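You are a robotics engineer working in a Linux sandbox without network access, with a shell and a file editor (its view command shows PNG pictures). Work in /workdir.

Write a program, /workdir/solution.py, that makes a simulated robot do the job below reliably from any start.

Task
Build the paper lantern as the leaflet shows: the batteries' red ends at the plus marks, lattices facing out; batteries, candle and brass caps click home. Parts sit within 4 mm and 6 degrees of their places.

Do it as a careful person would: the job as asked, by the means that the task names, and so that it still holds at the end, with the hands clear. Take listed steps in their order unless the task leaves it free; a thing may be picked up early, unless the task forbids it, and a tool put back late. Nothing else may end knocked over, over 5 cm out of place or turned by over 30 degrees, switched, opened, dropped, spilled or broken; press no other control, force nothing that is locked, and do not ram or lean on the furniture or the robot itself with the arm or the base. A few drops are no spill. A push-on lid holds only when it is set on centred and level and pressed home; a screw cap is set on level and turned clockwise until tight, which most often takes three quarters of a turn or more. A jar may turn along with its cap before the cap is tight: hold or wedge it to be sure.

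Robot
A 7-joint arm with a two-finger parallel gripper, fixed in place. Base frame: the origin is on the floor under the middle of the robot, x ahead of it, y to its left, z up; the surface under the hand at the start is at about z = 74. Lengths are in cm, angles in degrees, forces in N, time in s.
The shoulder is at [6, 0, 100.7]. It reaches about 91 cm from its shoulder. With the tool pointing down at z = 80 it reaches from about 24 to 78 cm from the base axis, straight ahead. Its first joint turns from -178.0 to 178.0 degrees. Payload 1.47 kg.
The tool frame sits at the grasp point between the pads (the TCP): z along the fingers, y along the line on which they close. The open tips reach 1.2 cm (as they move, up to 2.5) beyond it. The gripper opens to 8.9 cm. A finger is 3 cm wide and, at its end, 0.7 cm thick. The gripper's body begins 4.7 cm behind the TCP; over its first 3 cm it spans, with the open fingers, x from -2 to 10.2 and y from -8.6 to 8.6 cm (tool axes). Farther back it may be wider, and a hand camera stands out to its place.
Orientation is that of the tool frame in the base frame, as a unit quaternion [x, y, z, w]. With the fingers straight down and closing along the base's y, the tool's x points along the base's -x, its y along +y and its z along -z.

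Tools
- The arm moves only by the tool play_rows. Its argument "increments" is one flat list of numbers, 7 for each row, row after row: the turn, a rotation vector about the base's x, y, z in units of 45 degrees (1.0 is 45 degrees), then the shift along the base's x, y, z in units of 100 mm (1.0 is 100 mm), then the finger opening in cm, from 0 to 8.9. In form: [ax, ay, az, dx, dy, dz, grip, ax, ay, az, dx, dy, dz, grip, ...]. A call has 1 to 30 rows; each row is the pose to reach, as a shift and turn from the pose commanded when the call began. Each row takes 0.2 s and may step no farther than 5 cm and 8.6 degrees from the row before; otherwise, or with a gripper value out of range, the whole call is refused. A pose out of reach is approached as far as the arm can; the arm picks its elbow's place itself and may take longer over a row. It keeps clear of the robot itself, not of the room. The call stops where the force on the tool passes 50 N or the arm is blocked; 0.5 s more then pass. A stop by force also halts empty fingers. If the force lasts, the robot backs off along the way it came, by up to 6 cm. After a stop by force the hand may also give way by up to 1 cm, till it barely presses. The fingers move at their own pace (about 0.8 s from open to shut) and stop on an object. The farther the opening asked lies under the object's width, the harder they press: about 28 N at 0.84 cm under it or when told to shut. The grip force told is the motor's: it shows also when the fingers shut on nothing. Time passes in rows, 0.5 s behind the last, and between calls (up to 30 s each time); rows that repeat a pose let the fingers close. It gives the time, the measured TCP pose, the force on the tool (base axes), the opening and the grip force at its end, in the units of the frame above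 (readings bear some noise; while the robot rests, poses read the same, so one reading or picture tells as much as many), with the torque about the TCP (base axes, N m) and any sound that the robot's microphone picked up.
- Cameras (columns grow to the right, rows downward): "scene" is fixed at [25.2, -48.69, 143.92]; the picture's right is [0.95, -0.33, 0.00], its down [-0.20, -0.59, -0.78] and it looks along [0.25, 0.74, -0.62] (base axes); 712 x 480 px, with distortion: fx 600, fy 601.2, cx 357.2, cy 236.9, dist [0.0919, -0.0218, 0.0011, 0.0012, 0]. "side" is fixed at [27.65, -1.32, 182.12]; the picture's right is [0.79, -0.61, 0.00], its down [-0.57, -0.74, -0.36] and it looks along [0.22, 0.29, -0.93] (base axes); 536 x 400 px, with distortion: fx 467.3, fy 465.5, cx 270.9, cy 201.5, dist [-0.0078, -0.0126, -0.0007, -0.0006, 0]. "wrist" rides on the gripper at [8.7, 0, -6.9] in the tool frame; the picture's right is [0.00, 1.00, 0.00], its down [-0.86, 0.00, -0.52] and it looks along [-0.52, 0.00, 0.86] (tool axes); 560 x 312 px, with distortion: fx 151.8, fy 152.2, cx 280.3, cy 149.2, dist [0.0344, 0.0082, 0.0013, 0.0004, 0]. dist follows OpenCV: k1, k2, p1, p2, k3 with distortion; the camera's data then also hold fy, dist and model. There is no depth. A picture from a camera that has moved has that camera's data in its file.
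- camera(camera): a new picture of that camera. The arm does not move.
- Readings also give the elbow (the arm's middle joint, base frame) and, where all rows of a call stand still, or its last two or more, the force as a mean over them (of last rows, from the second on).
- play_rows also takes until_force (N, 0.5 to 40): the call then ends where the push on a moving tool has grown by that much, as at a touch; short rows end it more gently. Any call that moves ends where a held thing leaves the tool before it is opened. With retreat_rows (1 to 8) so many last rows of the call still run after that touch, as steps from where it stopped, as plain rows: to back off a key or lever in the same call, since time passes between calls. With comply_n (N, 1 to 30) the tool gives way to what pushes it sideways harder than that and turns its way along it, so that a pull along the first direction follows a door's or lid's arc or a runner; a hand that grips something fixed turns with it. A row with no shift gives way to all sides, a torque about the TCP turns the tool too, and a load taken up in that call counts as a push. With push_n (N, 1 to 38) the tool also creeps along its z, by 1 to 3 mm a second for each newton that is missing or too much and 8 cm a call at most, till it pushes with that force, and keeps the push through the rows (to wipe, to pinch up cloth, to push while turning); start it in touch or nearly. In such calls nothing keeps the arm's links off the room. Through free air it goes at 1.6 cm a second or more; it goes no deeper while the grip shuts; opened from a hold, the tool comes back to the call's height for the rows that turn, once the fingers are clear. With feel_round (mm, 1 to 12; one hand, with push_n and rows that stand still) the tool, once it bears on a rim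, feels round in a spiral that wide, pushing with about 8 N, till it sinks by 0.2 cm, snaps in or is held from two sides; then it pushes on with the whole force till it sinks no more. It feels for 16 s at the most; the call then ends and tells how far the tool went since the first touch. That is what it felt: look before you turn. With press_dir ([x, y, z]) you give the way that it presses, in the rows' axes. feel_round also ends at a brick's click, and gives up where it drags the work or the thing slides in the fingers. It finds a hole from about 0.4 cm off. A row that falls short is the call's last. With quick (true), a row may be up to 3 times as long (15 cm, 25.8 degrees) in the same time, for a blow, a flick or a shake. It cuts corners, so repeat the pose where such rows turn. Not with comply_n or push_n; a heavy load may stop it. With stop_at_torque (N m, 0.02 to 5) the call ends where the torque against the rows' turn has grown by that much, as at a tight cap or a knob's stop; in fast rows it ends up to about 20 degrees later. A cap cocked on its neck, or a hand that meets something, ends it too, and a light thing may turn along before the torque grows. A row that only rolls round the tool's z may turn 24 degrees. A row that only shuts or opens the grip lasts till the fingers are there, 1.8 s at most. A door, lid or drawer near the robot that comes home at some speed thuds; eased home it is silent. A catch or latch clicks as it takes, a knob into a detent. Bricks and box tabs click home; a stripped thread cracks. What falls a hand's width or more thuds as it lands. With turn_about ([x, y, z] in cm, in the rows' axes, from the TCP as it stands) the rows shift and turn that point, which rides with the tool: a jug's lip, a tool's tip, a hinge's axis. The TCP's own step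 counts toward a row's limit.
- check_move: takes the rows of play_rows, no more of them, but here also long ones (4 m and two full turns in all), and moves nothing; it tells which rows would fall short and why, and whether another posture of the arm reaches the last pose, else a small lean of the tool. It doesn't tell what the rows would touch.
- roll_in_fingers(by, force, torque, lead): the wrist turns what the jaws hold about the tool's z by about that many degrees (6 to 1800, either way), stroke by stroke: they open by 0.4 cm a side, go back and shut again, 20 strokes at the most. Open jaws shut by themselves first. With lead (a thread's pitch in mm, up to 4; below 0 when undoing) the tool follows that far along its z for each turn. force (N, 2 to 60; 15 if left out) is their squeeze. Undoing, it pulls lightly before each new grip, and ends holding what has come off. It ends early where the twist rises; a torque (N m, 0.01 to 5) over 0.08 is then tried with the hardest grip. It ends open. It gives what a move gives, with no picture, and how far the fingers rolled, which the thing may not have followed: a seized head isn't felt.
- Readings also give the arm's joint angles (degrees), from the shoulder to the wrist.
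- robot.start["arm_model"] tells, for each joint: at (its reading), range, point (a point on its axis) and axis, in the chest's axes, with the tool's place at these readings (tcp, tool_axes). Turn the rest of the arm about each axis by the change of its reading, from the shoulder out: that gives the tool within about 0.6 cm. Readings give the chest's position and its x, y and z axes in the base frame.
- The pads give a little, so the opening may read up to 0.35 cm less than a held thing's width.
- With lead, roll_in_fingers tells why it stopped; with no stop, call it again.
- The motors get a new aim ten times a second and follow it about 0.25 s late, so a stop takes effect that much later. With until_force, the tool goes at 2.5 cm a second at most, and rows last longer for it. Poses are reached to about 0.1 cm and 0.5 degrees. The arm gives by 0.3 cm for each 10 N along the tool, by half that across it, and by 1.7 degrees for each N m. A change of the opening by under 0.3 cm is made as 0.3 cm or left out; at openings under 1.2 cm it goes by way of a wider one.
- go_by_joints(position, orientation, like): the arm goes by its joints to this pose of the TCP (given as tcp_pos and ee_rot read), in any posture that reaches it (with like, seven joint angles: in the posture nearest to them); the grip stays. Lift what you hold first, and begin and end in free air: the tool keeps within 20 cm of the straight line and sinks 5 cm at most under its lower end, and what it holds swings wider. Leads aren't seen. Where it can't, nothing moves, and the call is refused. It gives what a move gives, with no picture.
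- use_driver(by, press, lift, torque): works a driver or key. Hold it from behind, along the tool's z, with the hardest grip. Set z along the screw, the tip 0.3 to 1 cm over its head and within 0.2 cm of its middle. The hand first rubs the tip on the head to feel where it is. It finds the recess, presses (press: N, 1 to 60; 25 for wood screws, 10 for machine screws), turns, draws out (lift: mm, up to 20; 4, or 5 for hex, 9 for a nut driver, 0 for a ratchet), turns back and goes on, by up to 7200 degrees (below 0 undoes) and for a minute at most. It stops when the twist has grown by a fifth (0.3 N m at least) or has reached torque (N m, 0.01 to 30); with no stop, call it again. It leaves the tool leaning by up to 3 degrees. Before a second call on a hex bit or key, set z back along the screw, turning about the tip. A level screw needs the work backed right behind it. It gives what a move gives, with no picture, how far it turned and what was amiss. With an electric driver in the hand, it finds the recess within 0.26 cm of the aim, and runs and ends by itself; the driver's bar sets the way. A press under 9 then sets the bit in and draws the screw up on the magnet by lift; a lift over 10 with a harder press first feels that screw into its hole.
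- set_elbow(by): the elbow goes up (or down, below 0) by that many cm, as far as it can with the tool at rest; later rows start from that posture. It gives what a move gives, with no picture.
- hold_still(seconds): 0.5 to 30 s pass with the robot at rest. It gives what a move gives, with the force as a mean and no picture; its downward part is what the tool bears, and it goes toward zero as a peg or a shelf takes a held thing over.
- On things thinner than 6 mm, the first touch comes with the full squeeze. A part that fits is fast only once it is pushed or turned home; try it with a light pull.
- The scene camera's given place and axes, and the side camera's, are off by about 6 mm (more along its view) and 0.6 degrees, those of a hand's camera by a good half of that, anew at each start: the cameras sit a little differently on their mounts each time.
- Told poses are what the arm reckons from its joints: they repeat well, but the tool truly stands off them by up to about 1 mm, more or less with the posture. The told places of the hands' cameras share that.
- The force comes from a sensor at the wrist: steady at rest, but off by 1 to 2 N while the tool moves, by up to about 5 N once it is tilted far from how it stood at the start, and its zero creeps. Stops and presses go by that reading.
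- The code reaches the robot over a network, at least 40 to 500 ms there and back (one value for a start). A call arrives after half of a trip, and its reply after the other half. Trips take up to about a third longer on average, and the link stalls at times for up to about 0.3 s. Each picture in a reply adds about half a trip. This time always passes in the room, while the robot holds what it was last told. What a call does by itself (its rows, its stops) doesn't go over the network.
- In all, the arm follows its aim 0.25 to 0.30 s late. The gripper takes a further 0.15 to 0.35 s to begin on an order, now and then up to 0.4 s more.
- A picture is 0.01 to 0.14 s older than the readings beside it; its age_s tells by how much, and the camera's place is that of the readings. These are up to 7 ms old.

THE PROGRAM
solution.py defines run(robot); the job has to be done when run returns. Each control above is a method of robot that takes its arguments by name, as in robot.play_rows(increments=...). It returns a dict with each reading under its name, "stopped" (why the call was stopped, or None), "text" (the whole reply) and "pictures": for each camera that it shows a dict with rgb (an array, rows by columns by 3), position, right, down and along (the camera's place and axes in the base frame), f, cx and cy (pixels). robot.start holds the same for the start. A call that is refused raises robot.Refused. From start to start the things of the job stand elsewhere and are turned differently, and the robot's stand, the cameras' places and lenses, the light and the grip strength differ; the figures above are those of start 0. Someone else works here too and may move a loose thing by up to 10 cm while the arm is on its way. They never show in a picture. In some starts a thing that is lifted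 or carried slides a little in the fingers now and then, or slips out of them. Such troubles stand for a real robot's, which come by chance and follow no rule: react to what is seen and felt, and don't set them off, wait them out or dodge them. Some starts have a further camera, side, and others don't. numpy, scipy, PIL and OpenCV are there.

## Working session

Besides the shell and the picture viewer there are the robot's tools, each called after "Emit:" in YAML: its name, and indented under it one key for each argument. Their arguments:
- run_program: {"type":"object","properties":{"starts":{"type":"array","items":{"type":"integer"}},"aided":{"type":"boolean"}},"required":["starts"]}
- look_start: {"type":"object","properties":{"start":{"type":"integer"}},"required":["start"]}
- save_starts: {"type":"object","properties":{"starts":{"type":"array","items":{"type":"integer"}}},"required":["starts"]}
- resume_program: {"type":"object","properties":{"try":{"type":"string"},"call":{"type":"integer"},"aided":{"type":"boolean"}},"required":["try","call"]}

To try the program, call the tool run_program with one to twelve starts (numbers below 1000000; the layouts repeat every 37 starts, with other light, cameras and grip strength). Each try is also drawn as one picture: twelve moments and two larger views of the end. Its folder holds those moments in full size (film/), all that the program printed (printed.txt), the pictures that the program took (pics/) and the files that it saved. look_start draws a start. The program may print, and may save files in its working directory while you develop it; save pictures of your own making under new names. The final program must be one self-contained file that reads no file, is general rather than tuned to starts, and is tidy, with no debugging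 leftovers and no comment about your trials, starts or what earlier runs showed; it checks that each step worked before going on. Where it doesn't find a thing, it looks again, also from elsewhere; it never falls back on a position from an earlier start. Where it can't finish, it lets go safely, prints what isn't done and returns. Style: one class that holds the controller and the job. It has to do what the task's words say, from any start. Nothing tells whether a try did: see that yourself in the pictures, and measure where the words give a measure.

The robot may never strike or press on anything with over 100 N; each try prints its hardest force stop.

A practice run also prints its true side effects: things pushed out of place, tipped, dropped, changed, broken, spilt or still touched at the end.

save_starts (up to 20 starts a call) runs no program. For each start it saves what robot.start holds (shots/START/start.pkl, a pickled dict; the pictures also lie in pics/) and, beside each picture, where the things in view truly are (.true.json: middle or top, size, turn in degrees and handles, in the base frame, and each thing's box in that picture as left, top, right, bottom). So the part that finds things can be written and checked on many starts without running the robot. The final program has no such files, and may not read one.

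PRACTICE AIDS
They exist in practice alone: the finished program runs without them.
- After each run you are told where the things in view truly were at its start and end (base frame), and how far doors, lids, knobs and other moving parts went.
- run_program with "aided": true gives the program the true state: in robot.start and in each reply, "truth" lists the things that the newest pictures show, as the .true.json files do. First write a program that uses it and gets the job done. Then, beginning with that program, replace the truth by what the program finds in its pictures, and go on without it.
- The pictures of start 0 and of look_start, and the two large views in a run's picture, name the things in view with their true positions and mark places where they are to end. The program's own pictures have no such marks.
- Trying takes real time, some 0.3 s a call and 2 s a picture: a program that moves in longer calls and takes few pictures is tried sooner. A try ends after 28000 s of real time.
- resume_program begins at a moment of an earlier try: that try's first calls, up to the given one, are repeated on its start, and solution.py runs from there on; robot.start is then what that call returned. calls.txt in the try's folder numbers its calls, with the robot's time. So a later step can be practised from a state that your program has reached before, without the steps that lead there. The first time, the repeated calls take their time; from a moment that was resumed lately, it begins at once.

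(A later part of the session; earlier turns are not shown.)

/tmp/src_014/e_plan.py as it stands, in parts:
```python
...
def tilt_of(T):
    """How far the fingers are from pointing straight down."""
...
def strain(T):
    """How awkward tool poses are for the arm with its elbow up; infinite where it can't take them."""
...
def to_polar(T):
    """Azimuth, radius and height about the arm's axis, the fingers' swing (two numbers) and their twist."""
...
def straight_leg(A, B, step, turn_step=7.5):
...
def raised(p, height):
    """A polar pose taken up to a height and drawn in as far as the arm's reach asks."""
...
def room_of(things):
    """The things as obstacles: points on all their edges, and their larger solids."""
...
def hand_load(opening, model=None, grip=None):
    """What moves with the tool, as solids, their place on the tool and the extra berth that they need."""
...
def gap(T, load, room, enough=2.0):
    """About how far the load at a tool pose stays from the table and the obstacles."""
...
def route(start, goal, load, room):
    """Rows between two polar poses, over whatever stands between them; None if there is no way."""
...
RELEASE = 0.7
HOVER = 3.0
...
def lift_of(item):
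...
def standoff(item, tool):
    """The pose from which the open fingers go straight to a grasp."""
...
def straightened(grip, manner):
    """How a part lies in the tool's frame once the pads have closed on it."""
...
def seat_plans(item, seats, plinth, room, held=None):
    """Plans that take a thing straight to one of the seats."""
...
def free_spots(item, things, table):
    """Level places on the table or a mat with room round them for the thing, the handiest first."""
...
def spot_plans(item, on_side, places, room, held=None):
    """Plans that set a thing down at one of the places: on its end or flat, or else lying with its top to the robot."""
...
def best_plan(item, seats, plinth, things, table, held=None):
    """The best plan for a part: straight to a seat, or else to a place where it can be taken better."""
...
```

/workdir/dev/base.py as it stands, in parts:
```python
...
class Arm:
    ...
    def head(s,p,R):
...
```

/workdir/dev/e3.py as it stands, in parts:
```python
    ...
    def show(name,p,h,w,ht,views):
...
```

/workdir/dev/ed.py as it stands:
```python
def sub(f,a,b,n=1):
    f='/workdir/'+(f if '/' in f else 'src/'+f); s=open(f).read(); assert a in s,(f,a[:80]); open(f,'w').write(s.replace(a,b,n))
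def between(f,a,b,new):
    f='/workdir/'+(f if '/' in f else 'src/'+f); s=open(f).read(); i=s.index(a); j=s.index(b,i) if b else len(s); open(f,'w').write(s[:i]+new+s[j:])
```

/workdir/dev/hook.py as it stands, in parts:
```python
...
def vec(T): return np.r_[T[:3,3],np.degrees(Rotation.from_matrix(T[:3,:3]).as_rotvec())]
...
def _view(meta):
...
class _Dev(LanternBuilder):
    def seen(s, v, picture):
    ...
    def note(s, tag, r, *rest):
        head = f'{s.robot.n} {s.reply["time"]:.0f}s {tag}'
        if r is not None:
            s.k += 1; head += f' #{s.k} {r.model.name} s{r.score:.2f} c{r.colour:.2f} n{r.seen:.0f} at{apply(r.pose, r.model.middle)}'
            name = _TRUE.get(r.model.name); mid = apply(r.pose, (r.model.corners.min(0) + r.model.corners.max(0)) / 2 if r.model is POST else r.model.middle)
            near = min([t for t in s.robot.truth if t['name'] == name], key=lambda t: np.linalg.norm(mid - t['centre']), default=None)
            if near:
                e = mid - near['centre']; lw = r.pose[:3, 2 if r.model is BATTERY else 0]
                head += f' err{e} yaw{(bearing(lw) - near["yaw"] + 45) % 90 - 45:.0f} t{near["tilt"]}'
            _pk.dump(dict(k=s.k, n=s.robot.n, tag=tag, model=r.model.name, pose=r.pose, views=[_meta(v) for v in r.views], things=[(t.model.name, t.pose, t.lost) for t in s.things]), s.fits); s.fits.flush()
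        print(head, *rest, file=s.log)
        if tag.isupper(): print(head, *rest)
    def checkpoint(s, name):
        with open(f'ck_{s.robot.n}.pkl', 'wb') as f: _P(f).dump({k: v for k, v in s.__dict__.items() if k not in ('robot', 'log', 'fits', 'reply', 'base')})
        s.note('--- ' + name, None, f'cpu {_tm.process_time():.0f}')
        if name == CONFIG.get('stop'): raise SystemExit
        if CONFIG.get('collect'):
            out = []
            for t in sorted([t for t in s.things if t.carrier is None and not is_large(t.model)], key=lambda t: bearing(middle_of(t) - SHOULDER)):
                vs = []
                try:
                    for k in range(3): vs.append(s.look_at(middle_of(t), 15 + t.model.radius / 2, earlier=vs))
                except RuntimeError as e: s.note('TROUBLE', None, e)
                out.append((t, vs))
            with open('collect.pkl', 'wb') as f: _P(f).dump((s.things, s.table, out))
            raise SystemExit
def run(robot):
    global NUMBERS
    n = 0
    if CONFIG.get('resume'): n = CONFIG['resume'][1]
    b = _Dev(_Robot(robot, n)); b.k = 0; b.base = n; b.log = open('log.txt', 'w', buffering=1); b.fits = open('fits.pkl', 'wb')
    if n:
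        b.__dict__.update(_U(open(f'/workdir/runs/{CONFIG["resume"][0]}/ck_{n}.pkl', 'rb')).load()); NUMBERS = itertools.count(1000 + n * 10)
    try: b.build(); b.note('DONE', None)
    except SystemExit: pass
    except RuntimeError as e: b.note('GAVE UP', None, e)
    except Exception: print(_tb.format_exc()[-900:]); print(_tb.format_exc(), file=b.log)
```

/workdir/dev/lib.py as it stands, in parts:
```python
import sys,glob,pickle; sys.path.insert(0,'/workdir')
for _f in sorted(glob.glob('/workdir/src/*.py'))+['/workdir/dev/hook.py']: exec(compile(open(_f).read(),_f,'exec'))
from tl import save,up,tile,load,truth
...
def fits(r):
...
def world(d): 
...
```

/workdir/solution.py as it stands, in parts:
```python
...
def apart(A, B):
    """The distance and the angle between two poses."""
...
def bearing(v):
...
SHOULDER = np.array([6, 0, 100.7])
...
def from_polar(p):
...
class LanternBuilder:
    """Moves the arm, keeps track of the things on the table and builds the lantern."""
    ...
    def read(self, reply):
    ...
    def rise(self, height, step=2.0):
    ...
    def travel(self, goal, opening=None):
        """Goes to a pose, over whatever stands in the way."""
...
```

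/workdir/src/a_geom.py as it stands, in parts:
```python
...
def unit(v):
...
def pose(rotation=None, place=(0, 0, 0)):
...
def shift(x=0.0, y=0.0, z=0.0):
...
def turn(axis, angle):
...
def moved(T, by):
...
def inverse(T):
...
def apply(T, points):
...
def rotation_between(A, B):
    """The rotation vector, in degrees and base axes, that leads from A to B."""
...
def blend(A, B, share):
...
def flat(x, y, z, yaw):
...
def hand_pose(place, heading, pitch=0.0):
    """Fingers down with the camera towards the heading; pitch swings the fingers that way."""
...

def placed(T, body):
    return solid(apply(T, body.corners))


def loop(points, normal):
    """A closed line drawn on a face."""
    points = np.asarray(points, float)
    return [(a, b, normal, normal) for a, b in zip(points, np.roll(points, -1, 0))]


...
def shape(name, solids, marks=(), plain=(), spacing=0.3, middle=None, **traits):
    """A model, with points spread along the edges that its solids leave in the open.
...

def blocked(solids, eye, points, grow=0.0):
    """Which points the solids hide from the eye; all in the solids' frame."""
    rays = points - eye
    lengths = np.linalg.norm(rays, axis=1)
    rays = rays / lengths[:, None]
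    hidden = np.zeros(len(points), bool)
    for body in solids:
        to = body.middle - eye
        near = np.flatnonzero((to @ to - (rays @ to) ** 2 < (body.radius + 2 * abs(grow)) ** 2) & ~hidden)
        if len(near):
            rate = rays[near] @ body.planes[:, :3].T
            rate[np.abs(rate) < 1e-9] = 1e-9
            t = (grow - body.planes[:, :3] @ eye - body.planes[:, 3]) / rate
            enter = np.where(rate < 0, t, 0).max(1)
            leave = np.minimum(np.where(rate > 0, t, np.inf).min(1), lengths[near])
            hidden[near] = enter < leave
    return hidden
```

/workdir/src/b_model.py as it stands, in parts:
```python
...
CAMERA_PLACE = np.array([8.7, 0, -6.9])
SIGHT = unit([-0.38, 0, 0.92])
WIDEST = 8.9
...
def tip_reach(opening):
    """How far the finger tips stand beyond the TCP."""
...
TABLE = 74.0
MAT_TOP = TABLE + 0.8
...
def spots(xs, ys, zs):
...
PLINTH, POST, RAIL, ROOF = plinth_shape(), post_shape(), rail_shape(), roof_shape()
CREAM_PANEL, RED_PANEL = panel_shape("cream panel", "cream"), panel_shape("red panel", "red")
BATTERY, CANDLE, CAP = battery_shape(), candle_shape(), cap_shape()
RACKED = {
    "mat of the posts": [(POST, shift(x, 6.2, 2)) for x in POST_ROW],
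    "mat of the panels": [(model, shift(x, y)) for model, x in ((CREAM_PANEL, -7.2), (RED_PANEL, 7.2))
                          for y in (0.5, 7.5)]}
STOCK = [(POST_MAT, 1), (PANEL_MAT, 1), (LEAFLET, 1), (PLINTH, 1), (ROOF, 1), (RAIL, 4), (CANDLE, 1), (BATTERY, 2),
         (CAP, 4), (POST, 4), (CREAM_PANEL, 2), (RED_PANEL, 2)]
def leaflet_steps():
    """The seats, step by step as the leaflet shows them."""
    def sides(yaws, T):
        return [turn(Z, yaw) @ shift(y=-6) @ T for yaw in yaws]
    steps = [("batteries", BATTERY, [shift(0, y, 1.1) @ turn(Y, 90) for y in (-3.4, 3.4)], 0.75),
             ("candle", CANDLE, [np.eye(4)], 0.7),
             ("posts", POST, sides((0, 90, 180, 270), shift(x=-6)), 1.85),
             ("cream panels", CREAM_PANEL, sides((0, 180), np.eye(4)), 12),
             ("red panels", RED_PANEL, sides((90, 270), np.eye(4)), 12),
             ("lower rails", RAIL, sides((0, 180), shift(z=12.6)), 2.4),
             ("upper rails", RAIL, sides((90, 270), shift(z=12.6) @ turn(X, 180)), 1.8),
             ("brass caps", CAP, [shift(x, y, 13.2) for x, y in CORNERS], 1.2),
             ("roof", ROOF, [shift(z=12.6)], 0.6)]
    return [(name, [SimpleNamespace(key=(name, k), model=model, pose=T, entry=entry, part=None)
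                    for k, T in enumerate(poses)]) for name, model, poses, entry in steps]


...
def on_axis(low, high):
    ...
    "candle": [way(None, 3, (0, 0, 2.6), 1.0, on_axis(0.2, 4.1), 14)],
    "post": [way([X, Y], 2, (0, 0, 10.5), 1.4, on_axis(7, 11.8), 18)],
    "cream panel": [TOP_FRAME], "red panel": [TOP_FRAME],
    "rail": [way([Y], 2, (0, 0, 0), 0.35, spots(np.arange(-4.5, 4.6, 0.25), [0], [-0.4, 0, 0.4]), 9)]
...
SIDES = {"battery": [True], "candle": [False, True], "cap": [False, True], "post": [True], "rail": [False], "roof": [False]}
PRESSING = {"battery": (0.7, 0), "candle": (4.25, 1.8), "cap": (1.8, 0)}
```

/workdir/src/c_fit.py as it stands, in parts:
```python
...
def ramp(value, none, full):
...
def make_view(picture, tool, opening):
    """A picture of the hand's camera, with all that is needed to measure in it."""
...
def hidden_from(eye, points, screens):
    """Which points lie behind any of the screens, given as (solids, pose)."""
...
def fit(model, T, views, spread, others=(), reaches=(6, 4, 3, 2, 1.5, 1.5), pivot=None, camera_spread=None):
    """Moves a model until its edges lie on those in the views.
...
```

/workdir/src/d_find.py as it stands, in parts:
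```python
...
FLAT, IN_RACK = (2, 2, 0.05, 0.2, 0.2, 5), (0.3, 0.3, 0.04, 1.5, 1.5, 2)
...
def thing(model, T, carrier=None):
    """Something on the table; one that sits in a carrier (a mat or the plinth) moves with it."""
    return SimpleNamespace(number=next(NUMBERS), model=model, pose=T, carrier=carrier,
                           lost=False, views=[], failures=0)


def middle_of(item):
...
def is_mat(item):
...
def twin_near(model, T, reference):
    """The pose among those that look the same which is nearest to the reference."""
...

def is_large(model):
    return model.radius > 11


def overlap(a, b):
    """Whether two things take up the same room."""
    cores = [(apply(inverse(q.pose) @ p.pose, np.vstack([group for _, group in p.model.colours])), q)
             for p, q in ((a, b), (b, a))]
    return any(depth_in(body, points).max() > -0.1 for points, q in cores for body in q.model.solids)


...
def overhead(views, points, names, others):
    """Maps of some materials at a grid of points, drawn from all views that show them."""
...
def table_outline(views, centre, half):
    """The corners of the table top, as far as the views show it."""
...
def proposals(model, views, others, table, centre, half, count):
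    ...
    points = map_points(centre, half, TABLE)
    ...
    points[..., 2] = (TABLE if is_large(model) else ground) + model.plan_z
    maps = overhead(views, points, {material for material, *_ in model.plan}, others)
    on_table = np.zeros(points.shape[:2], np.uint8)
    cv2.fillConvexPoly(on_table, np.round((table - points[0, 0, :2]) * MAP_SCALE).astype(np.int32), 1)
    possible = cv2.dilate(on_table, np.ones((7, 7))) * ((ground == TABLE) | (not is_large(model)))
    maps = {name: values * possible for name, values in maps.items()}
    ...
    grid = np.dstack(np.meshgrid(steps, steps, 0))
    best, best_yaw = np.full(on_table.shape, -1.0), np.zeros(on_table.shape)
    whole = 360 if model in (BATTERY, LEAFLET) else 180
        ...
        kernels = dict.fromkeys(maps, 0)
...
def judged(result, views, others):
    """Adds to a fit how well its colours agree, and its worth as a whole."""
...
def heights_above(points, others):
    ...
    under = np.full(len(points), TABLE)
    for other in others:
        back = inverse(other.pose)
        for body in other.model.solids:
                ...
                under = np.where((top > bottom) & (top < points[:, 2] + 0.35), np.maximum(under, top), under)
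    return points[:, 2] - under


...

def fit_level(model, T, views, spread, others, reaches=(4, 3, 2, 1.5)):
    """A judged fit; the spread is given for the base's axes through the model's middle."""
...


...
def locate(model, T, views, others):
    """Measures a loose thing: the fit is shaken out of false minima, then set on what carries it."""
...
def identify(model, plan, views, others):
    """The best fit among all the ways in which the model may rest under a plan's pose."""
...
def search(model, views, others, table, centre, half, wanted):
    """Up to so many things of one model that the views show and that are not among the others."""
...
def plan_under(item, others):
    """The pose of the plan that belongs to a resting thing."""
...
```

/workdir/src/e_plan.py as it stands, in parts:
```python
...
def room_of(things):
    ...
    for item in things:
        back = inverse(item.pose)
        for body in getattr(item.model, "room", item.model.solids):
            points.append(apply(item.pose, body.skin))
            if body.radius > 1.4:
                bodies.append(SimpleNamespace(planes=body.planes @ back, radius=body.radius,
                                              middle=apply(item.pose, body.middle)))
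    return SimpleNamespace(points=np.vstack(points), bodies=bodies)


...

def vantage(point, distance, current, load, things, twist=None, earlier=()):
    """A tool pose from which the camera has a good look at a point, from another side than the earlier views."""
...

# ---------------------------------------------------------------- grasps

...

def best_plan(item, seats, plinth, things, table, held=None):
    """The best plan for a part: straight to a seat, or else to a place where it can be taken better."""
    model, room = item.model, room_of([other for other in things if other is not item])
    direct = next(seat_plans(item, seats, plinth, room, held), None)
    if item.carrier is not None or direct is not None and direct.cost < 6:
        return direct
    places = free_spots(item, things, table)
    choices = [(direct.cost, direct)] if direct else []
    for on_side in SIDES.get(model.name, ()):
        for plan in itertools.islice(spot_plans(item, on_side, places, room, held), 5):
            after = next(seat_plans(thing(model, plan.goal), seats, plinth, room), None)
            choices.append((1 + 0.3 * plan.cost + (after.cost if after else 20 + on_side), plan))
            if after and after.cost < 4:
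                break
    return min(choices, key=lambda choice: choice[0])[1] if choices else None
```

View /workdir/v/t1.png

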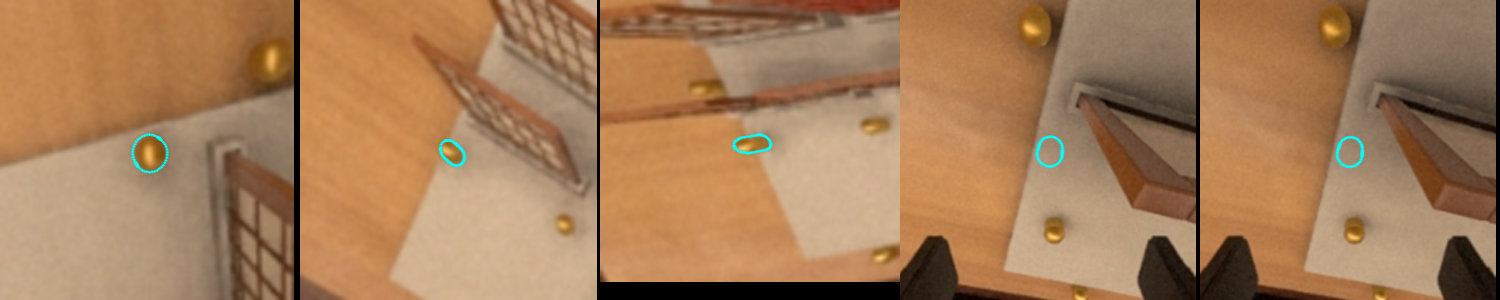

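```bash
cd /workdir && python - <<'E'
import glob
src=''.join(open(f).read() for f in sorted(glob.glob('/workdir/src/*.py')))
src+='''
def run(robot):
    b=LanternBuilder(robot); b.rise(4)
    J=lambda: np.round(b.reply['joint angles']).astype(int).tolist()
    out=open('log.txt','w')
    print({k:(v if k!='joints' else 0) for k,v in robot.start['arm_model'].items()} if 0 else str(robot.start['arm_model'])[:1500],file=out)
    for mode in ('elbow','joints'):
        for p in [(-40,36,100,0,0,0),(-40,36,100,0,0,100),(60,30,95,0,0,-100),(60,55,95,0,0,0),(-30,26,96,0,0,60),(70,26,96,0,0,-60),(20,45,100,25,0,90),(-40,40,108,0,-20,0)]:
            b.travel(from_polar(np.array(p,float))); j0=J(); t=b.reply['time']; e=b.reply['elbow']
            if mode=='elbow': b.read(robot.set_elbow(by=20))
            else:
                like=list(b.reply['joint angles']); like[0]=bearing(b.aim[:3,3]-SHOULDER); like[2]=0; like[4]=0
                try: b.read(robot.go_by_joints(position=b.aim[:3,3].tolist(),orientation=Rotation.from_matrix(b.aim[:3,:3]).as_quat().tolist(),like=like))
                except robot.Refused as x: print('refused',x,file=out)
            print(mode,p,j0,'->',J(),e[2],b.reply['elbow'][2],round(b.reply['time']-t,1),np.round(apart(b.aim,b.tool),2),[l for l in b.reply['text'].split(chr(10)) if l.split(':')[0] not in ('time','tcp_pos','ee_rot','ft_force','ft_torque','grip_width','finger_force','joint angles','elbow','chest position','chest axes',"joints allow a turn about the tool's z of")],file=out)
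'''
open('solution.py','w').write(src)
E
```

```text
(no output)
```

Emit:
run_program:
  starts: [2]
  aided: true

```text
start 2: the program ran to its end; ended at 90 s after 36 calls; force stops 0; side effects: none; picture: runs/017_start2/film.png
truly, at the start (base frame, cm): lantern plinth middle [36.8, -15.9, 76.0], turned 148.0 degrees; grooved post middle [44.9, -33.6, 83.0], turned -90.0 degrees; grooved post middle [44.9, -40.1, 83.0], turned -90.0 degrees; grooved post middle [44.9, -46.6, 83.0], turned -90.0 degrees; grooved post middle [44.8, -53.1, 83.0], turned -90.0 degrees; cream lattice panel middle [43.4, 21.7, 80.7], turned -89.0 degrees; red lattice panel middle [43.7, 7.3, 80.7], turned -89.0 degrees; cream lattice panel middle [50.4, 21.8, 80.7], turned -89.0 degrees; red lattice panel middle [50.7, 7.4, 80.7], turned -89.0 degrees; top rail middle [24.5, -37.9, 75.4], turned -90.0 degrees; top rail middle [29.5, -37.9, 75.4], turned -90.0 degrees; top rail middle [34.5, -37.9, 75.4], turned -90.0 degrees; top rail middle [39.5, -37.9, 75.4], turned -90.0 degrees; lantern roof middle [33.2, 7.3, 77.1], turned -89.0 degrees; lantern battery middle [25.1, -60.4, 74.7], turned -179.0 degrees; lantern battery middle [30.1, -53.1, 75.9], turned -90.0 degrees
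truly, at the end (base frame, cm): lantern plinth middle [36.8, -15.9, 76.0], turned 148.0 degrees; grooved post middle [44.9, -33.6, 83.0], turned -90.0 degrees; grooved post middle [44.9, -40.1, 83.0], turned -90.0 degrees; grooved post middle [44.9, -46.6, 83.0], turned -90.0 degrees; grooved post middle [44.8, -53.1, 83.0], turned -90.0 degrees; cream lattice panel middle [43.4, 21.7, 80.7], turned -89.0 degrees; red lattice panel middle [43.7, 7.3, 80.7], turned -89.0 degrees; cream lattice panel middle [50.4, 21.8, 80.7], turned -89.0 degrees; red lattice panel middle [50.7, 7.4, 80.7], turned -89.0 degrees; top rail middle [24.5, -37.9, 75.4], turned -90.0 degrees; top rail middle [29.5, -37.9, 75.4], turned -90.0 degrees; top rail middle [34.5, -37.9, 75.4], turned -90.0 degrees; top rail middle [39.5, -37.9, 75.4], turned -90.0 degrees; lantern roof middle [33.2, 7.3, 77.1], turned -89.0 degrees; lantern battery middle [25.1, -60.4, 74.7], turned -179.0 degrees; lantern battery middle [30.1, -53.1, 75.9], turned -90.0 degrees
```

```bash
cd /workdir && cut -c1-330 runs/017_start2/log.txt | tail -n +2; head -1 runs/017_start2/log.txt | grep -o "'range': [^]]*]" | tr '\n' ' '
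```

```text
elbow (-40, 36, 100, 0, 0, 0) [-1, -28, -33, 133, -15, 71, 14] -> [-10, -25, -26, 133, -11, 70, 10] 128.71 129.19 1.1 [0.07 0.26] ['out of reach, approached as far as the arm can: row 1']
elbow (-40, 36, 100, 0, 0, 100) [9, -31, -41, 133, -21, 73, -81] -> [-14, -24, -22, 134, -10, 70, -91] 127.8 129.4 1.2 [0.04 0.11] ['out of reach, approached as far as the arm can: row 1']
elbow (60, 30, 95, 0, 0, -100) [10, -46, 42, 148, 30, 72, 72] -> [39, -35, 19, 150, 12, 65, 89] 123.9 127.5 1.3 [0.06 0.26] ['out of reach, approached as far as the arm can: row 1']
elbow (60, 55, 95, 0, 0, 0) [42, 17, 20, 100, -6, 65, 4] -> [42, 17, 20, 100, -6, 65, 4] 127.29 127.3 0.9 [0.07 0.38] ['out of reach, approached as far as the arm can: row 1']
elbow (-30, 26, 96, 0, 0, 60) [-5, -47, -21, 154, -16, 72, -45] -> [-11, -45, -16, 154, -12, 71, -48] 124.3 124.89 1.0 [0.05 0.27] ['out of reach, approached as far as the arm can: row 1']
elbow (70, 26, 96, 0, 0, -60) [21, -57, 38, 152, 32, 80, 28] -> [65, -44, 4, 154, 3, 69, 56] 120.0 125.49 1.5 [0.04 0.33] ['out of reach, approached as far as the arm can: row 1']
elbow (20, 45, 100, 25, 0, 90) [88, -11, -76, 116, 15, 70, -103] -> [88, -11, -75, 116, 15, 70, -102] 129.68 129.68 0.9 [0.03 0.32] ['out of reach, approached as far as the arm can: row 1']
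elbow (-40, 40, 108, 0, -20, 0) [1, -38, -31, 133, -25, 62, 21] -> [-21, -32, -15, 134, -11, 58, 9] 126.7 128.2 1.3 [0.05 0.16] ['out of reach, approached as far as the arm can: row 1']
joints (-40, 36, 100, 0, 0, 0) [-20, -24, -17, 134, -7, 69, 6] -> [-35, -23, -5, 134, -2, 69, 1] 129.49 129.81 1.0 [0.03 0.28] []
joints (-40, 36, 100, 0, 0, 100) [-17, -24, -20, 133, -8, 70, -92] -> [-35, -22, -5, 134, -2, 69, -98] 129.51 129.81 1.1 [0.05 0.11] []
joints (60, 30, 95, 0, 0, -100) [10, -46, 43, 148, 31, 72, 72] -> [40, -35, 18, 150, 11, 64, 90] 123.71 127.5 1.4 [0.04 0.26] []
joints (60, 55, 95, 0, 0, 0) [44, 17, 18, 99, -6, 65, 4] -> [58, 16, 2, 99, -1, 65, 1] 127.2 127.42 1.2 [0.07 0.3 ] []
joints (-30, 26, 96, 0, 0, 60) [6, -50, -30, 153, -23, 75, -37] -> [-15, -45, -13, 154, -10, 70, -51] 122.99 125.09 1.2 [0.04 0.17] []
joints (70, 26, 96, 0, 0, -60) [18, -59, 40, 152, 34, 82, 25] -> [48, -46, 19, 154, 14, 71, 46] 119.1 124.61 1.4 [0.06 0.33] []
joints (20, 45, 100, 25, 0, 90) [44, -2, -36, 116, 24, 73, -110] -> [37, -2, -29, 116, 24, 73, -110] 130.19 130.2 1.2 [0.07 0.17] []
joints (-40, 40, 108, 0, -20, 0) [-23, -32, -14, 134, -10, 58, 8] -> [-34, -31, -5, 134, -4, 58, 3] 128.19 128.41 1.1 [0.07 0.29] []
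'range': [[-175.0, 175.0] 
```

```bash
cd /workdir && grep -n "placed(" src/*.py | head; python - <<'E'
exec(open('/workdir/dev/ed.py').read())
between('a_geom.py','def placed(T, body):','def loop(','''def placed(T, body):
    return SimpleNamespace(planes=body.planes @ inverse(T), middle=apply(T, body.middle), radius=body.radius)


''')
sub('a_geom.py','def blocked(','''def joined(base, parts):
    """A model with the edges and solids of further ones, given as (model, pose), added to it."""
    whole, parts = SimpleNamespace(**vars(base)), [(base, np.eye(4)), *parts]
    whole.solids = [placed(T, body) for model, T in parts for body in model.solids]
    whole.points = np.vstack([apply(T, model.points) for model, T in parts])
    whole.sharp = np.concatenate([model.sharp for model, _ in parts])
    for name in ("steps", "n1", "n2"):
        setattr(whole, name, np.vstack([getattr(model, name) @ T[:3, :3].T for model, T in parts]))
    whole.radius = np.linalg.norm(whole.points - base.middle, axis=1).max()
    return whole


def blocked(''')
sub('e_plan.py','''        back = inverse(item.pose)
        for body in getattr(item.model, "room", item.model.solids):
            points.append(apply(item.pose, body.skin))
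            if body.radius > 1.4:
                bodies.append(SimpleNamespace(planes=body.planes @ back, radius=body.radius,
                                              middle=apply(item.pose, body.middle)))
''','''        for body in getattr(item.model, "room", item.model.solids):
            points.append(apply(item.pose, body.skin))
            if body.radius > 1.4:
                bodies.append(placed(item.pose, body))
''')
between('d_find.py','    for other in others:\n        back = inverse(other.pose)','    return points[:, 2] - under','''    for body in [placed(other.pose, body) for other in others for body in other.model.solids]:
        if np.linalg.norm((points - body.middle)[:, :2], axis=1).min() < body.radius:
            up = np.where(np.abs(body.planes[:, 2]) < 1e-9, 1e-9, body.planes[:, 2])
            z = -(points[:, :2] @ body.planes[:, :2].T + body.planes[:, 3]) / up
            top, bottom = np.where(up > 0, z, np.inf).min(1), np.where(up < 0, z, -np.inf).max(1)
            under = np.where((top > bottom) & (top < points[:, 2] + 0.35), np.maximum(under, top), under)
''')
sub('d_find.py','''lost=False, views=[], failures=0)''','''lost=False, views=[], failures=0, moves=0)''')
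sub('d_find.py','''def is_large(model):''','''def misfit(model, A, B):
    """How far any corner of a model is from one pose to the other."""
    return np.linalg.norm(apply(twin_near(model, A, B), model.corners) - apply(B, model.corners), axis=1).max()


def is_large(model):''')
sub('d_find.py','''def overlap(a, b):''','''def on_table(model, T):
    """A large thing's pose, made level and put down on the table."""
    return flat(*T[:2, 3], TABLE - model.corners[:, 2].min(), bearing(T[:3, 0]))


def overlap(a, b):''')
sub('d_find.py','''    on_table = np.zeros(points.shape[:2], np.uint8)
    cv2.fillConvexPoly(on_table,''','''    top = np.zeros(points.shape[:2], np.uint8)
    cv2.fillConvexPoly(top,''')
sub('d_find.py','cv2.dilate(on_table,','cv2.dilate(top,')
sub('d_find.py','np.full(on_table.shape, -1.0), np.zeros(on_table.shape)','np.full(top.shape, -1.0), np.zeros(top.shape)')
sub('d_find.py','''    maps = overhead(views, points, {material for material, *_ in model.plan}, others)
''','''    names = {material for material, *_ in model.plan}
    maps = overhead(views, points, names, [other for other in others if "wood" in names or other.model is not PLINTH])
''')
sub('d_find.py','''def fit_level(''','''def agreement(model, T, view, others):
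    """How well one view shows a model's edges at this very pose."""
    return fit(model, T, [view], [0.01] * 6, others, (1.5,)).score


def fit_level(''')
between('e_plan.py','def vantage(','# ---------------------------------------------------------------- grasps','''OUTLOOKS = spots(range(-135, 136, 15), (-15, 0, 15, 30, 45, 60), (0, -25, 25))
OUTLOOK_TURNS = np.array([hand_pose((0, 0, 0), heading, pitch) for heading, pitch, _ in OUTLOOKS])
OUTLOOK_SIGHTS = np.array([SIGHT * np.cos(a) + Y * np.sin(a) for a in np.radians(OUTLOOKS[:, 2])])


def vantage(point, distance, current, load, things, twist=None, earlier=()):
    """A tool pose from which the camera has a good look at a point, from another side than the earlier views."""
    room = room_of(things)
    screens = [(item.model.solids, item.pose) for item in things
               if np.linalg.norm(middle_of(item) - point) > 2 and item.model.radius > 4]
    turns = turn(Z, bearing(point - SHOULDER)) @ OUTLOOK_TURNS
    sights = np.einsum("nij,nj->ni", turns[:, :3, :3], OUTLOOK_SIGHTS)
    costs = np.abs(OUTLOOKS[:, 1]) / 50 + np.abs(OUTLOOKS[:, 2]) / 150 + ramp(sights[:, 2], -0.75, -0.5)
    if twist is None:
        costs += np.arccos(np.clip((np.einsum("nij,ij->n", turns[:, :3, :3], current[:3, :3]) - 1) / 2, -1, 1)) / 2.5
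    else:
        costs += np.abs(OUTLOOKS[:, 0] - twist) / 30
    for view in earlier:
        costs += 2.5 * ramp(sights @ unit(point - view.told[:3, 3]), 0.74, 0.97)
    extras = np.array([0, 3, 7, 12, 18])
    poses = np.repeat(turns[:, None], len(extras), 1)
    poses[..., :3, 3] = point - (distance + extras)[:, None] * sights[:, None] - (turns[:, :3, :3] @ CAMERA_PLACE)[:, None]
    costs, poses, best = (costs[:, None] + extras / 6 + strain(poses)).ravel(), poses.reshape(-1, 4, 4), (np.inf, None)
    for k in np.argsort(costs)[:600]:
        if costs[k] < best[0] and gap(poses[k], load, room) > 1.5:
            hidden = hidden_from(apply(poses[k], CAMERA_PLACE), point + spots([-1, 1], [-1, 1], [0.5]), screens).mean()
            best = min(best, (costs[k] + 3 * hidden, poses[k]), key=lambda choice: choice[0])
    return best[1]


''')
between('e_plan.py','def best_plan(',None,'''def best_plan(item, seats, plinth, things, table, held=None):
    """The best plan for a part: straight to a seat, or else to a place where it can be taken better.

    Without seats, any free place will do.
    """
    model, room = item.model, room_of([other for other in things if other is not item])
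    direct = next(seat_plans(item, seats, plinth, room, held), None) if seats else None
    if item.carrier is not None or direct is not None and direct.cost < 6 + 3 * item.moves:
        return direct
    places = free_spots(item, things, table)
    choices = [(direct.cost, direct)] if direct else []
    for on_side in SIDES.get(model.name, ()):
        for plan in itertools.islice(spot_plans(item, on_side, places, room, held), 5 if seats else 1):
            after = next(seat_plans(thing(model, plan.goal), seats, plinth, room), None) if seats else None
            if after or not seats or item.moves < 3:
                choices.append((1 + 0.3 * plan.cost + (after.cost if after else 20 + on_side), plan))
            if after and after.cost < 4:
                break
    return min(choices, key=lambda choice: choice[0])[1] if choices else None
''')
sub('b_model.py','entry=entry, part=None)','entry=entry, part=None, tries=0)')
sub('b_model.py','''on_axis(7, 11.8), 18)],''','''on_axis(7, 11.8), 18)]
    + [way([X, Y], 2, (0, 0, z), 1.0, on_axis(0.2, 11.8), 18, 0.6) for z in (2, 5, 8)],''')
E
cat > src/m_builder.py <<'E'


# ---------------------------------------------------------------- the builder

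WORKSPACE = (40, 10), 75
GIVE = 0.015
DETENT = 0.2
ACROSS = (0, 0.09, -0.09, 0, 0.18, -0.18, 0.05, -0.05, 0.27, -0.27)
SEARCH_PATTERN = [(0, 0)] + [(r * np.cos(a), r * np.sin(a)) for r, count in ((0.15, 6), (0.3, 10))
                             for a in np.arange(count) * 2 * np.pi / count]


class LanternBuilder:
    """Moves the arm, keeps track of the things on the table and builds the lantern."""

    def __init__(self, robot):
        self.robot = robot
        self.latched, self.pictures = False, 0
        self.read(robot.start)
        self.aim, self.asked = self.tool, min(self.opening, WIDEST)
        self.camera = self.fix = np.eye(4)
        self.things, self.steps = [], leaflet_steps()
        self.table = self.plinth = self.held = None

    # ------------------------------------------------------------ moving

    def read(self, reply):
        self.reply = reply
        self.tool = pose(Rotation.from_quat(reply["ee_rot"]).as_matrix(), reply["tcp_pos"])
        self.force, self.opening = np.array(reply["ft_force"], float), reply["grip_width"]
        self.joints = np.array(reply["joint angles"], float)
        for sound in re.findall("snap|click|pop", reply["text"]):
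            self.latched = sound != "pop"

    def play(self, rows, opening=None, **options):
        """Runs through tool poses and tells whether the arm got to the last of them."""
        self.asked = self.asked if opening is None else float(np.clip(opening, 0, WIDEST))
        while rows:
            count = 1
            while count < min(len(rows), 30) and apart(self.aim, rows[count])[1] < 120:
                count += 1
            sent, rows = rows[:count], rows[count:]
            increments = [np.r_[rotation_between(self.aim, T) / 45, (T - self.aim)[:3, 3] / 10, self.asked] for T in sent]
            self.read(self.robot.play_rows(increments=np.ravel(increments).tolist(), **options))
            halted = bool(self.reply["stopped"]) or "out of reach" in self.reply["text"]
            if "on the row's line" in self.reply["text"]:
                way = [blend(A, B, share) for A, B in zip([self.aim] + sent, sent) for share in np.linspace(0, 1, 11)]
                self.aim = min(way, key=lambda T: np.linalg.norm((T - self.tool)[:3, 3]))
            else:
                self.aim = self.tool if halted else sent[-1]
            if apart(self.aim, self.tool)[0] > 0.25 + 0.04 * np.linalg.norm(self.force):
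                self.aim, halted = self.tool, True
            if halted:
                return False
        return True

    def line(self, goal, step=2.0, opening=None, **options):
        return self.play(straight_leg(self.aim, goal, step), opening, **options)

    def rise(self, height, step=2.0):
        return self.line(moved(self.aim, height * Z), step)

    def set_fingers(self, opening):
        self.play([self.aim] * 2, opening)

    def others(self, *items):
        """All things but these and the one in the hand."""
        left_out = [item.number for item in items] + ([self.held.item.number] if self.held else [])
        return [other for other in self.things if other.number not in left_out]

    def load(self, opening=None):
        if self.held:
            return hand_load(self.opening, self.held.item.model, self.held.grip)
        return hand_load(max(self.opening, opening or 0))

    def place_about_axis(self):
        """The aim in polar terms, its twist counted the way the wrist is wound."""
        place = to_polar(self.aim)
        if abs(place[5]) > 120 and place[5] * self.joints[6] > 0:
            place[5] -= 360 * np.sign(place[5])
        return place

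    def follow_route(self, goal, opening=None):
        rows = route(self.place_about_axis(), goal, self.load(opening), room_of(self.others()))
        if rows is None:
            raise RuntimeError("there is no way for the hand")
        arrived = self.play(rows, opening)
        self.check_hold()
        return arrived

    def straighten_arm(self):
        """Brings the elbow, which wanders as the arm moves, back over the middle of the arm."""
        start, room = self.place_about_axis(), room_of(self.others())
        free = [p for p in (raised(start, start[2] + up) for up in range(0, 40, 4))
                if gap(from_polar(p), self.load(), room, 6) > 5]
        if free and free[0][2] > start[2]:
            self.follow_route(free[0])
        place = self.place_about_axis()
        like = [place[0], self.joints[1], 0, self.joints[3], 0, self.joints[5], -place[5]]
        try:
            self.read(self.robot.go_by_joints(position=self.aim[:3, 3].tolist(), like=np.array(like).tolist(),
                                              orientation=Rotation.from_matrix(self.aim[:3, :3]).as_quat().tolist()))
        except self.robot.Refused:
            self.read(self.robot.set_elbow(by=20))
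        if apart(self.aim, self.tool)[0] > 0.25:
            self.aim = self.tool
        self.check_hold()

    def travel(self, goal, opening=None):
        """Goes to a pose, over whatever stands in the way."""
        if goal is None:
            raise RuntimeError("there is no place for the hand")
        for again in (False, True):
            if again or abs(self.joints[2]) > 50:
                self.straighten_arm()
            if self.follow_route(to_polar(goal), opening):
                return
            self.note("SHORT", None, self.reply["stopped"], np.round(apart(self.aim, goal), 1), self.joints)  #DEV
        raise RuntimeError("the arm did not get where it was sent")

    # ------------------------------------------------------------ looking

    def snap(self):
        picture = self.robot.camera(camera="wrist")["pictures"]["wrist"]
        view = make_view(picture, self.tool, self.opening)
        self.pictures += 1
        self.camera = blend(self.camera, inverse(self.tool) @ view.told, 1 / self.pictures)
        view.tool, view.fix = view.told @ inverse(self.camera), self.fix
        if self.held:
            self.held.item.pose = view.tool @ self.held.grip
        self.seen(view, picture)  #DEV
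        return view

    def look_at(self, point, distance, twist=None, earlier=()):
        self.travel(vantage(np.array(point), distance, self.aim, self.load(), self.others(), twist, earlier))
        return self.snap()

    def look_twice(self, point, distance):
        first = self.look_at(point, distance)
        return [first, self.look_at(point, distance, earlier=[first])]

    def screens(self, *items):
        """The things that may hide these from the camera."""
        return [other for other in self.things if not other.lost and all(other is not item for item in items)]

    def carried(self, item):
        return [other for other in self.things if other.carrier is item]

    def move(self, item, T):
        """Notes a new pose for a thing and for all that it carries."""
        change = (on_table(item.model, T) if is_large(item.model) else T) @ inverse(item.pose)
        for other in [item] + self.carried(item):
            other.pose = change @ other.pose

    def set_lost(self, item, lost):
        for other in [item] + self.carried(item):
            other.lost, other.views = lost, []

    def collect(self, model, views, centre, half):
        """Searches the views for the things of a model that are lost or not yet known."""
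        known = [item for item in self.things if item.model is model]
        lost = [item for item in known if item.lost]
        wanted = next(count for kind, count in STOCK if kind is model) - len(known) + len(lost)
        for result in search(model, views, self.screens(), self.table, centre, half, wanted) if wanted else ():
            if lost:
                item = lost.pop(np.argmin([apart(other.pose, result.pose)[0] for other in lost]))
            else:
                item = thing(model, result.pose)
                self.things += [item] + [thing(part, item.pose @ T, item) for part, T in RACKED.get(model.name, ())]
            self.move(item, result.pose)
            self.set_lost(item, False)
            item.views = result.views
            self.note("found", result)  #DEV

    def sweep(self, radius, height, azimuths):
        views = []
        for azimuth in sorted(azimuths, reverse=bool(bearing(self.aim[:3, 3] - SHOULDER) > 15)):
            self.travel(from_polar((azimuth, radius, height, 0, -20, 0)))
            views.append(self.snap())
        return views

    def survey(self):
        """Finds the table, the large things on it and as many of the small ones as show."""
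        self.rise(max(0, 110 - self.aim[2, 3]))
        views = []
        for radius, height, azimuths in ((44, 114, (75, 35, -5, -45)), (52, 110, (95, 55, 15, -25, -65))):
            views += self.sweep(radius, height, azimuths)
            self.table = table_outline(views, *WORKSPACE)
            for model, _ in STOCK[:4] if self.table is not None else ():
                self.collect(model, views, *WORKSPACE)
            if sum(is_large(item.model) for item in self.things) == 4:
                break
        else:
            raise RuntimeError("the plinth, the mats and the leaflet were not all found")
        self.plinth = next(item for item in self.things if item.model is PLINTH)
        self.calibrate()
        for view in views:
            view.fix = self.fix
        for mat in [item for item in self.things if is_mat(item)]:
            close = []
            for x in (8, -8):
                close.append(self.look_at(apply(mat.pose, (x, -9, 0)), 27, earlier=close))
            mat.views = mat.views + close
            views += close
        for item in self.things:
            if is_large(item.model) and item is not self.plinth:
                self.refit(item, item.views, (0.5, 0.5, 0.03, 0.1, 0.1, 2))
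        for model, _ in STOCK[4:9]:
            self.collect(model, views, *WORKSPACE)

    def calibrate(self):
        """Finds how the camera sits on the hand from views of the plinth from all sides."""
        for _ in range(4):
            T, others = self.plinth.pose, self.screens(self.plinth)
            views = [self.look_at(T[:3, 3], distance, twist) for twist, distance in ((-110, 19), (-20, 30), (15, 17), (110, 19))]
            for reaches in ((12, 10, 8, 6, 4, 3), (8, 6, 4, 3, 2, 1.5, 1.5, 1.5)):
                T = fit(PLINTH, on_table(PLINTH, T), views, (1, 1, 0.03, 0.1, 0.1, 3), others, reaches,
                        camera_spread=(0.4, 0.4, 0.6, 0.5, 0.5, 0.5)).pose
            self.note("calibrated", fit_level(PLINTH, T, views, [0.01] * 6, others, (1.5,)), np.round([agreement(PLINTH, T, view, others) for view in views], 2), vec(views[0].fix))  #DEV
            if min(agreement(PLINTH, T, view, others) for view in views) > 0.38:
                self.fix = views[0].fix
                return self.move(self.plinth, T)
            self.find_again(self.plinth)
        raise RuntimeError("the plinth could not be measured")

    def refit(self, item, views, spread):
        """Measures a thing anew whose pose is nearly known; tells whether it is there."""
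        others = self.screens(item)
        result = fit_level(item.model, item.pose, views, spread, others, (5, 4, 3, 2, 1.5, 1.5))
        newest = agreement(item.model, result.pose, views[-1], others)
        self.note("refit", result, round(newest, 2), apply(result.pose, item.model.middle) - middle_of(item), rotation_between(item.pose, result.pose))  #DEV
        if newest < 0.25 or result.colour < 0.25:
            return False
        self.move(item, result.pose)
        item.views = views[-3:]
        return True

    def relocate(self, item, views, afresh=False):
        """Measures a part in views of which the last is new; tells whether it is still there."""
        if item.carrier is not None:
            return self.refit(item, views, IN_RACK)
        model, others = item.model, self.screens(item)
        result = locate(model, item.pose, views, others)
        if afresh:
            rival = identify(model, plan_under(item, others), views, others)
            result = rival if rival.worth > 1.03 * result.worth else result
        newest, alone = agreement(model, result.pose, views[-1], others), locate(model, result.pose, views[-1:], others)
        self.note("locate", result, f"new {newest:.2f} alone {alone.score:.2f} {misfit(model, alone.pose, result.pose):.1f} up {result.pose[2, 2]:.2f}", apply(result.pose, item.model.middle) - middle_of(item))  #DEV
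        if newest < 0.28 or result.colour < 0.35 or alone.score > newest + 0.2 and misfit(model, alone.pose, result.pose) > 1:
            return False
        item.pose, item.views = twin_near(model, result.pose, item.pose), views[-2:]
        return True

    def measure_plinth(self, views, shifts=(0,)):
        """Measures the plinth with all that is built on it; tells whether it is there."""
        plinth, parts = self.plinth, self.carried(self.plinth)
        model = joined(PLINTH, [(part.model, inverse(plinth.pose) @ part.pose) for part in parts])
        others = self.screens(plinth, *parts)
        result = max((fit(model, moved(plinth.pose, by), views, (0.4, 0.4, 0.03, 0.1, 0.1, 2), others, (6, 4, 3, 2, 1.5, 1.5))
                      for by in spots(shifts, shifts, [0])), key=lambda result: result.score)
        self.note("plinth", judged(result, views, others), (result.pose - plinth.pose)[:3, 3], round(rotation_between(plinth.pose, result.pose)[2], 1), result.error[[0, 1, 5]])  #DEV
        if result.score < 0.3 or result.seen < 200:
            return False
        self.move(plinth, result.pose)
        return True

    def find_again(self, item):
        """Looks for a thing that is not where it was: first round about that place, then everywhere."""
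        self.set_lost(item, True)
        if item.carrier is not None and not self.held:
            self.find_again(item.carrier)
            if self.refit(item, [self.look_at(middle_of(item), 22)], IN_RACK):
                return
            item.carrier, item.lost = None, True
        centre, views = np.r_[middle_of(item)[:2], MAT_TOP], []
        for distance in (32, 26, 26):
            views.append(self.look_at(centre, distance + 8 * is_large(item.model), earlier=views))
            if len(views) == 2 and item is self.plinth and self.carried(item) and self.measure_plinth(views, (-2, 0, 2)):
                return self.set_lost(item, False)
            if len(views) > 1:
                self.collect(item.model, views, centre, 14 + item.model.radius)
                if not item.lost:
                    return
        self.search_table(item.model)
        if item.lost:
            raise RuntimeError(f"a {item.model.name} was not found again")

    def search_table(self, model):
        """Looks over the whole table for the missing things of a model."""
        for radius, height, azimuths in ((44, 112, (85, 50, 15, -20, -55)), (58, 104, (95, 70, 45, 20, -5, -30, -55))):
            before = len([item for item in self.screens() if item.model is model])
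            self.collect(model, self.sweep(radius, height, azimuths), *WORKSPACE)
            if len([item for item in self.screens() if item.model is model]) > before:
                return

    def inspect(self, item):
        """Takes a close look at a part, and finds it again if it has gone."""
        for _ in range(3):
            if item.lost:
                self.find_again(item)
            point, distance = middle_of(item), 15.5 + item.model.radius / 2
            views = self.look_twice(point, distance) if item.carrier is None else [self.look_at(point, distance + 3)]
            if self.relocate(item, views, afresh=True):
                return
            item.lost = True
        raise RuntimeError(f"a {item.model.name} could not be made out")

    # ------------------------------------------------------------ holding

    def check_hold(self):
        if self.held and (self.opening < self.held.width - 0.25 or "left the tool" in self.reply["text"]):
            item, grip, self.held = self.held.item, self.held.grip, None
            item.pose, item.lost = self.tool @ grip, True
            raise RuntimeError(f"a {item.model.name} slipped out of the fingers")

    def measure_hold(self, view):
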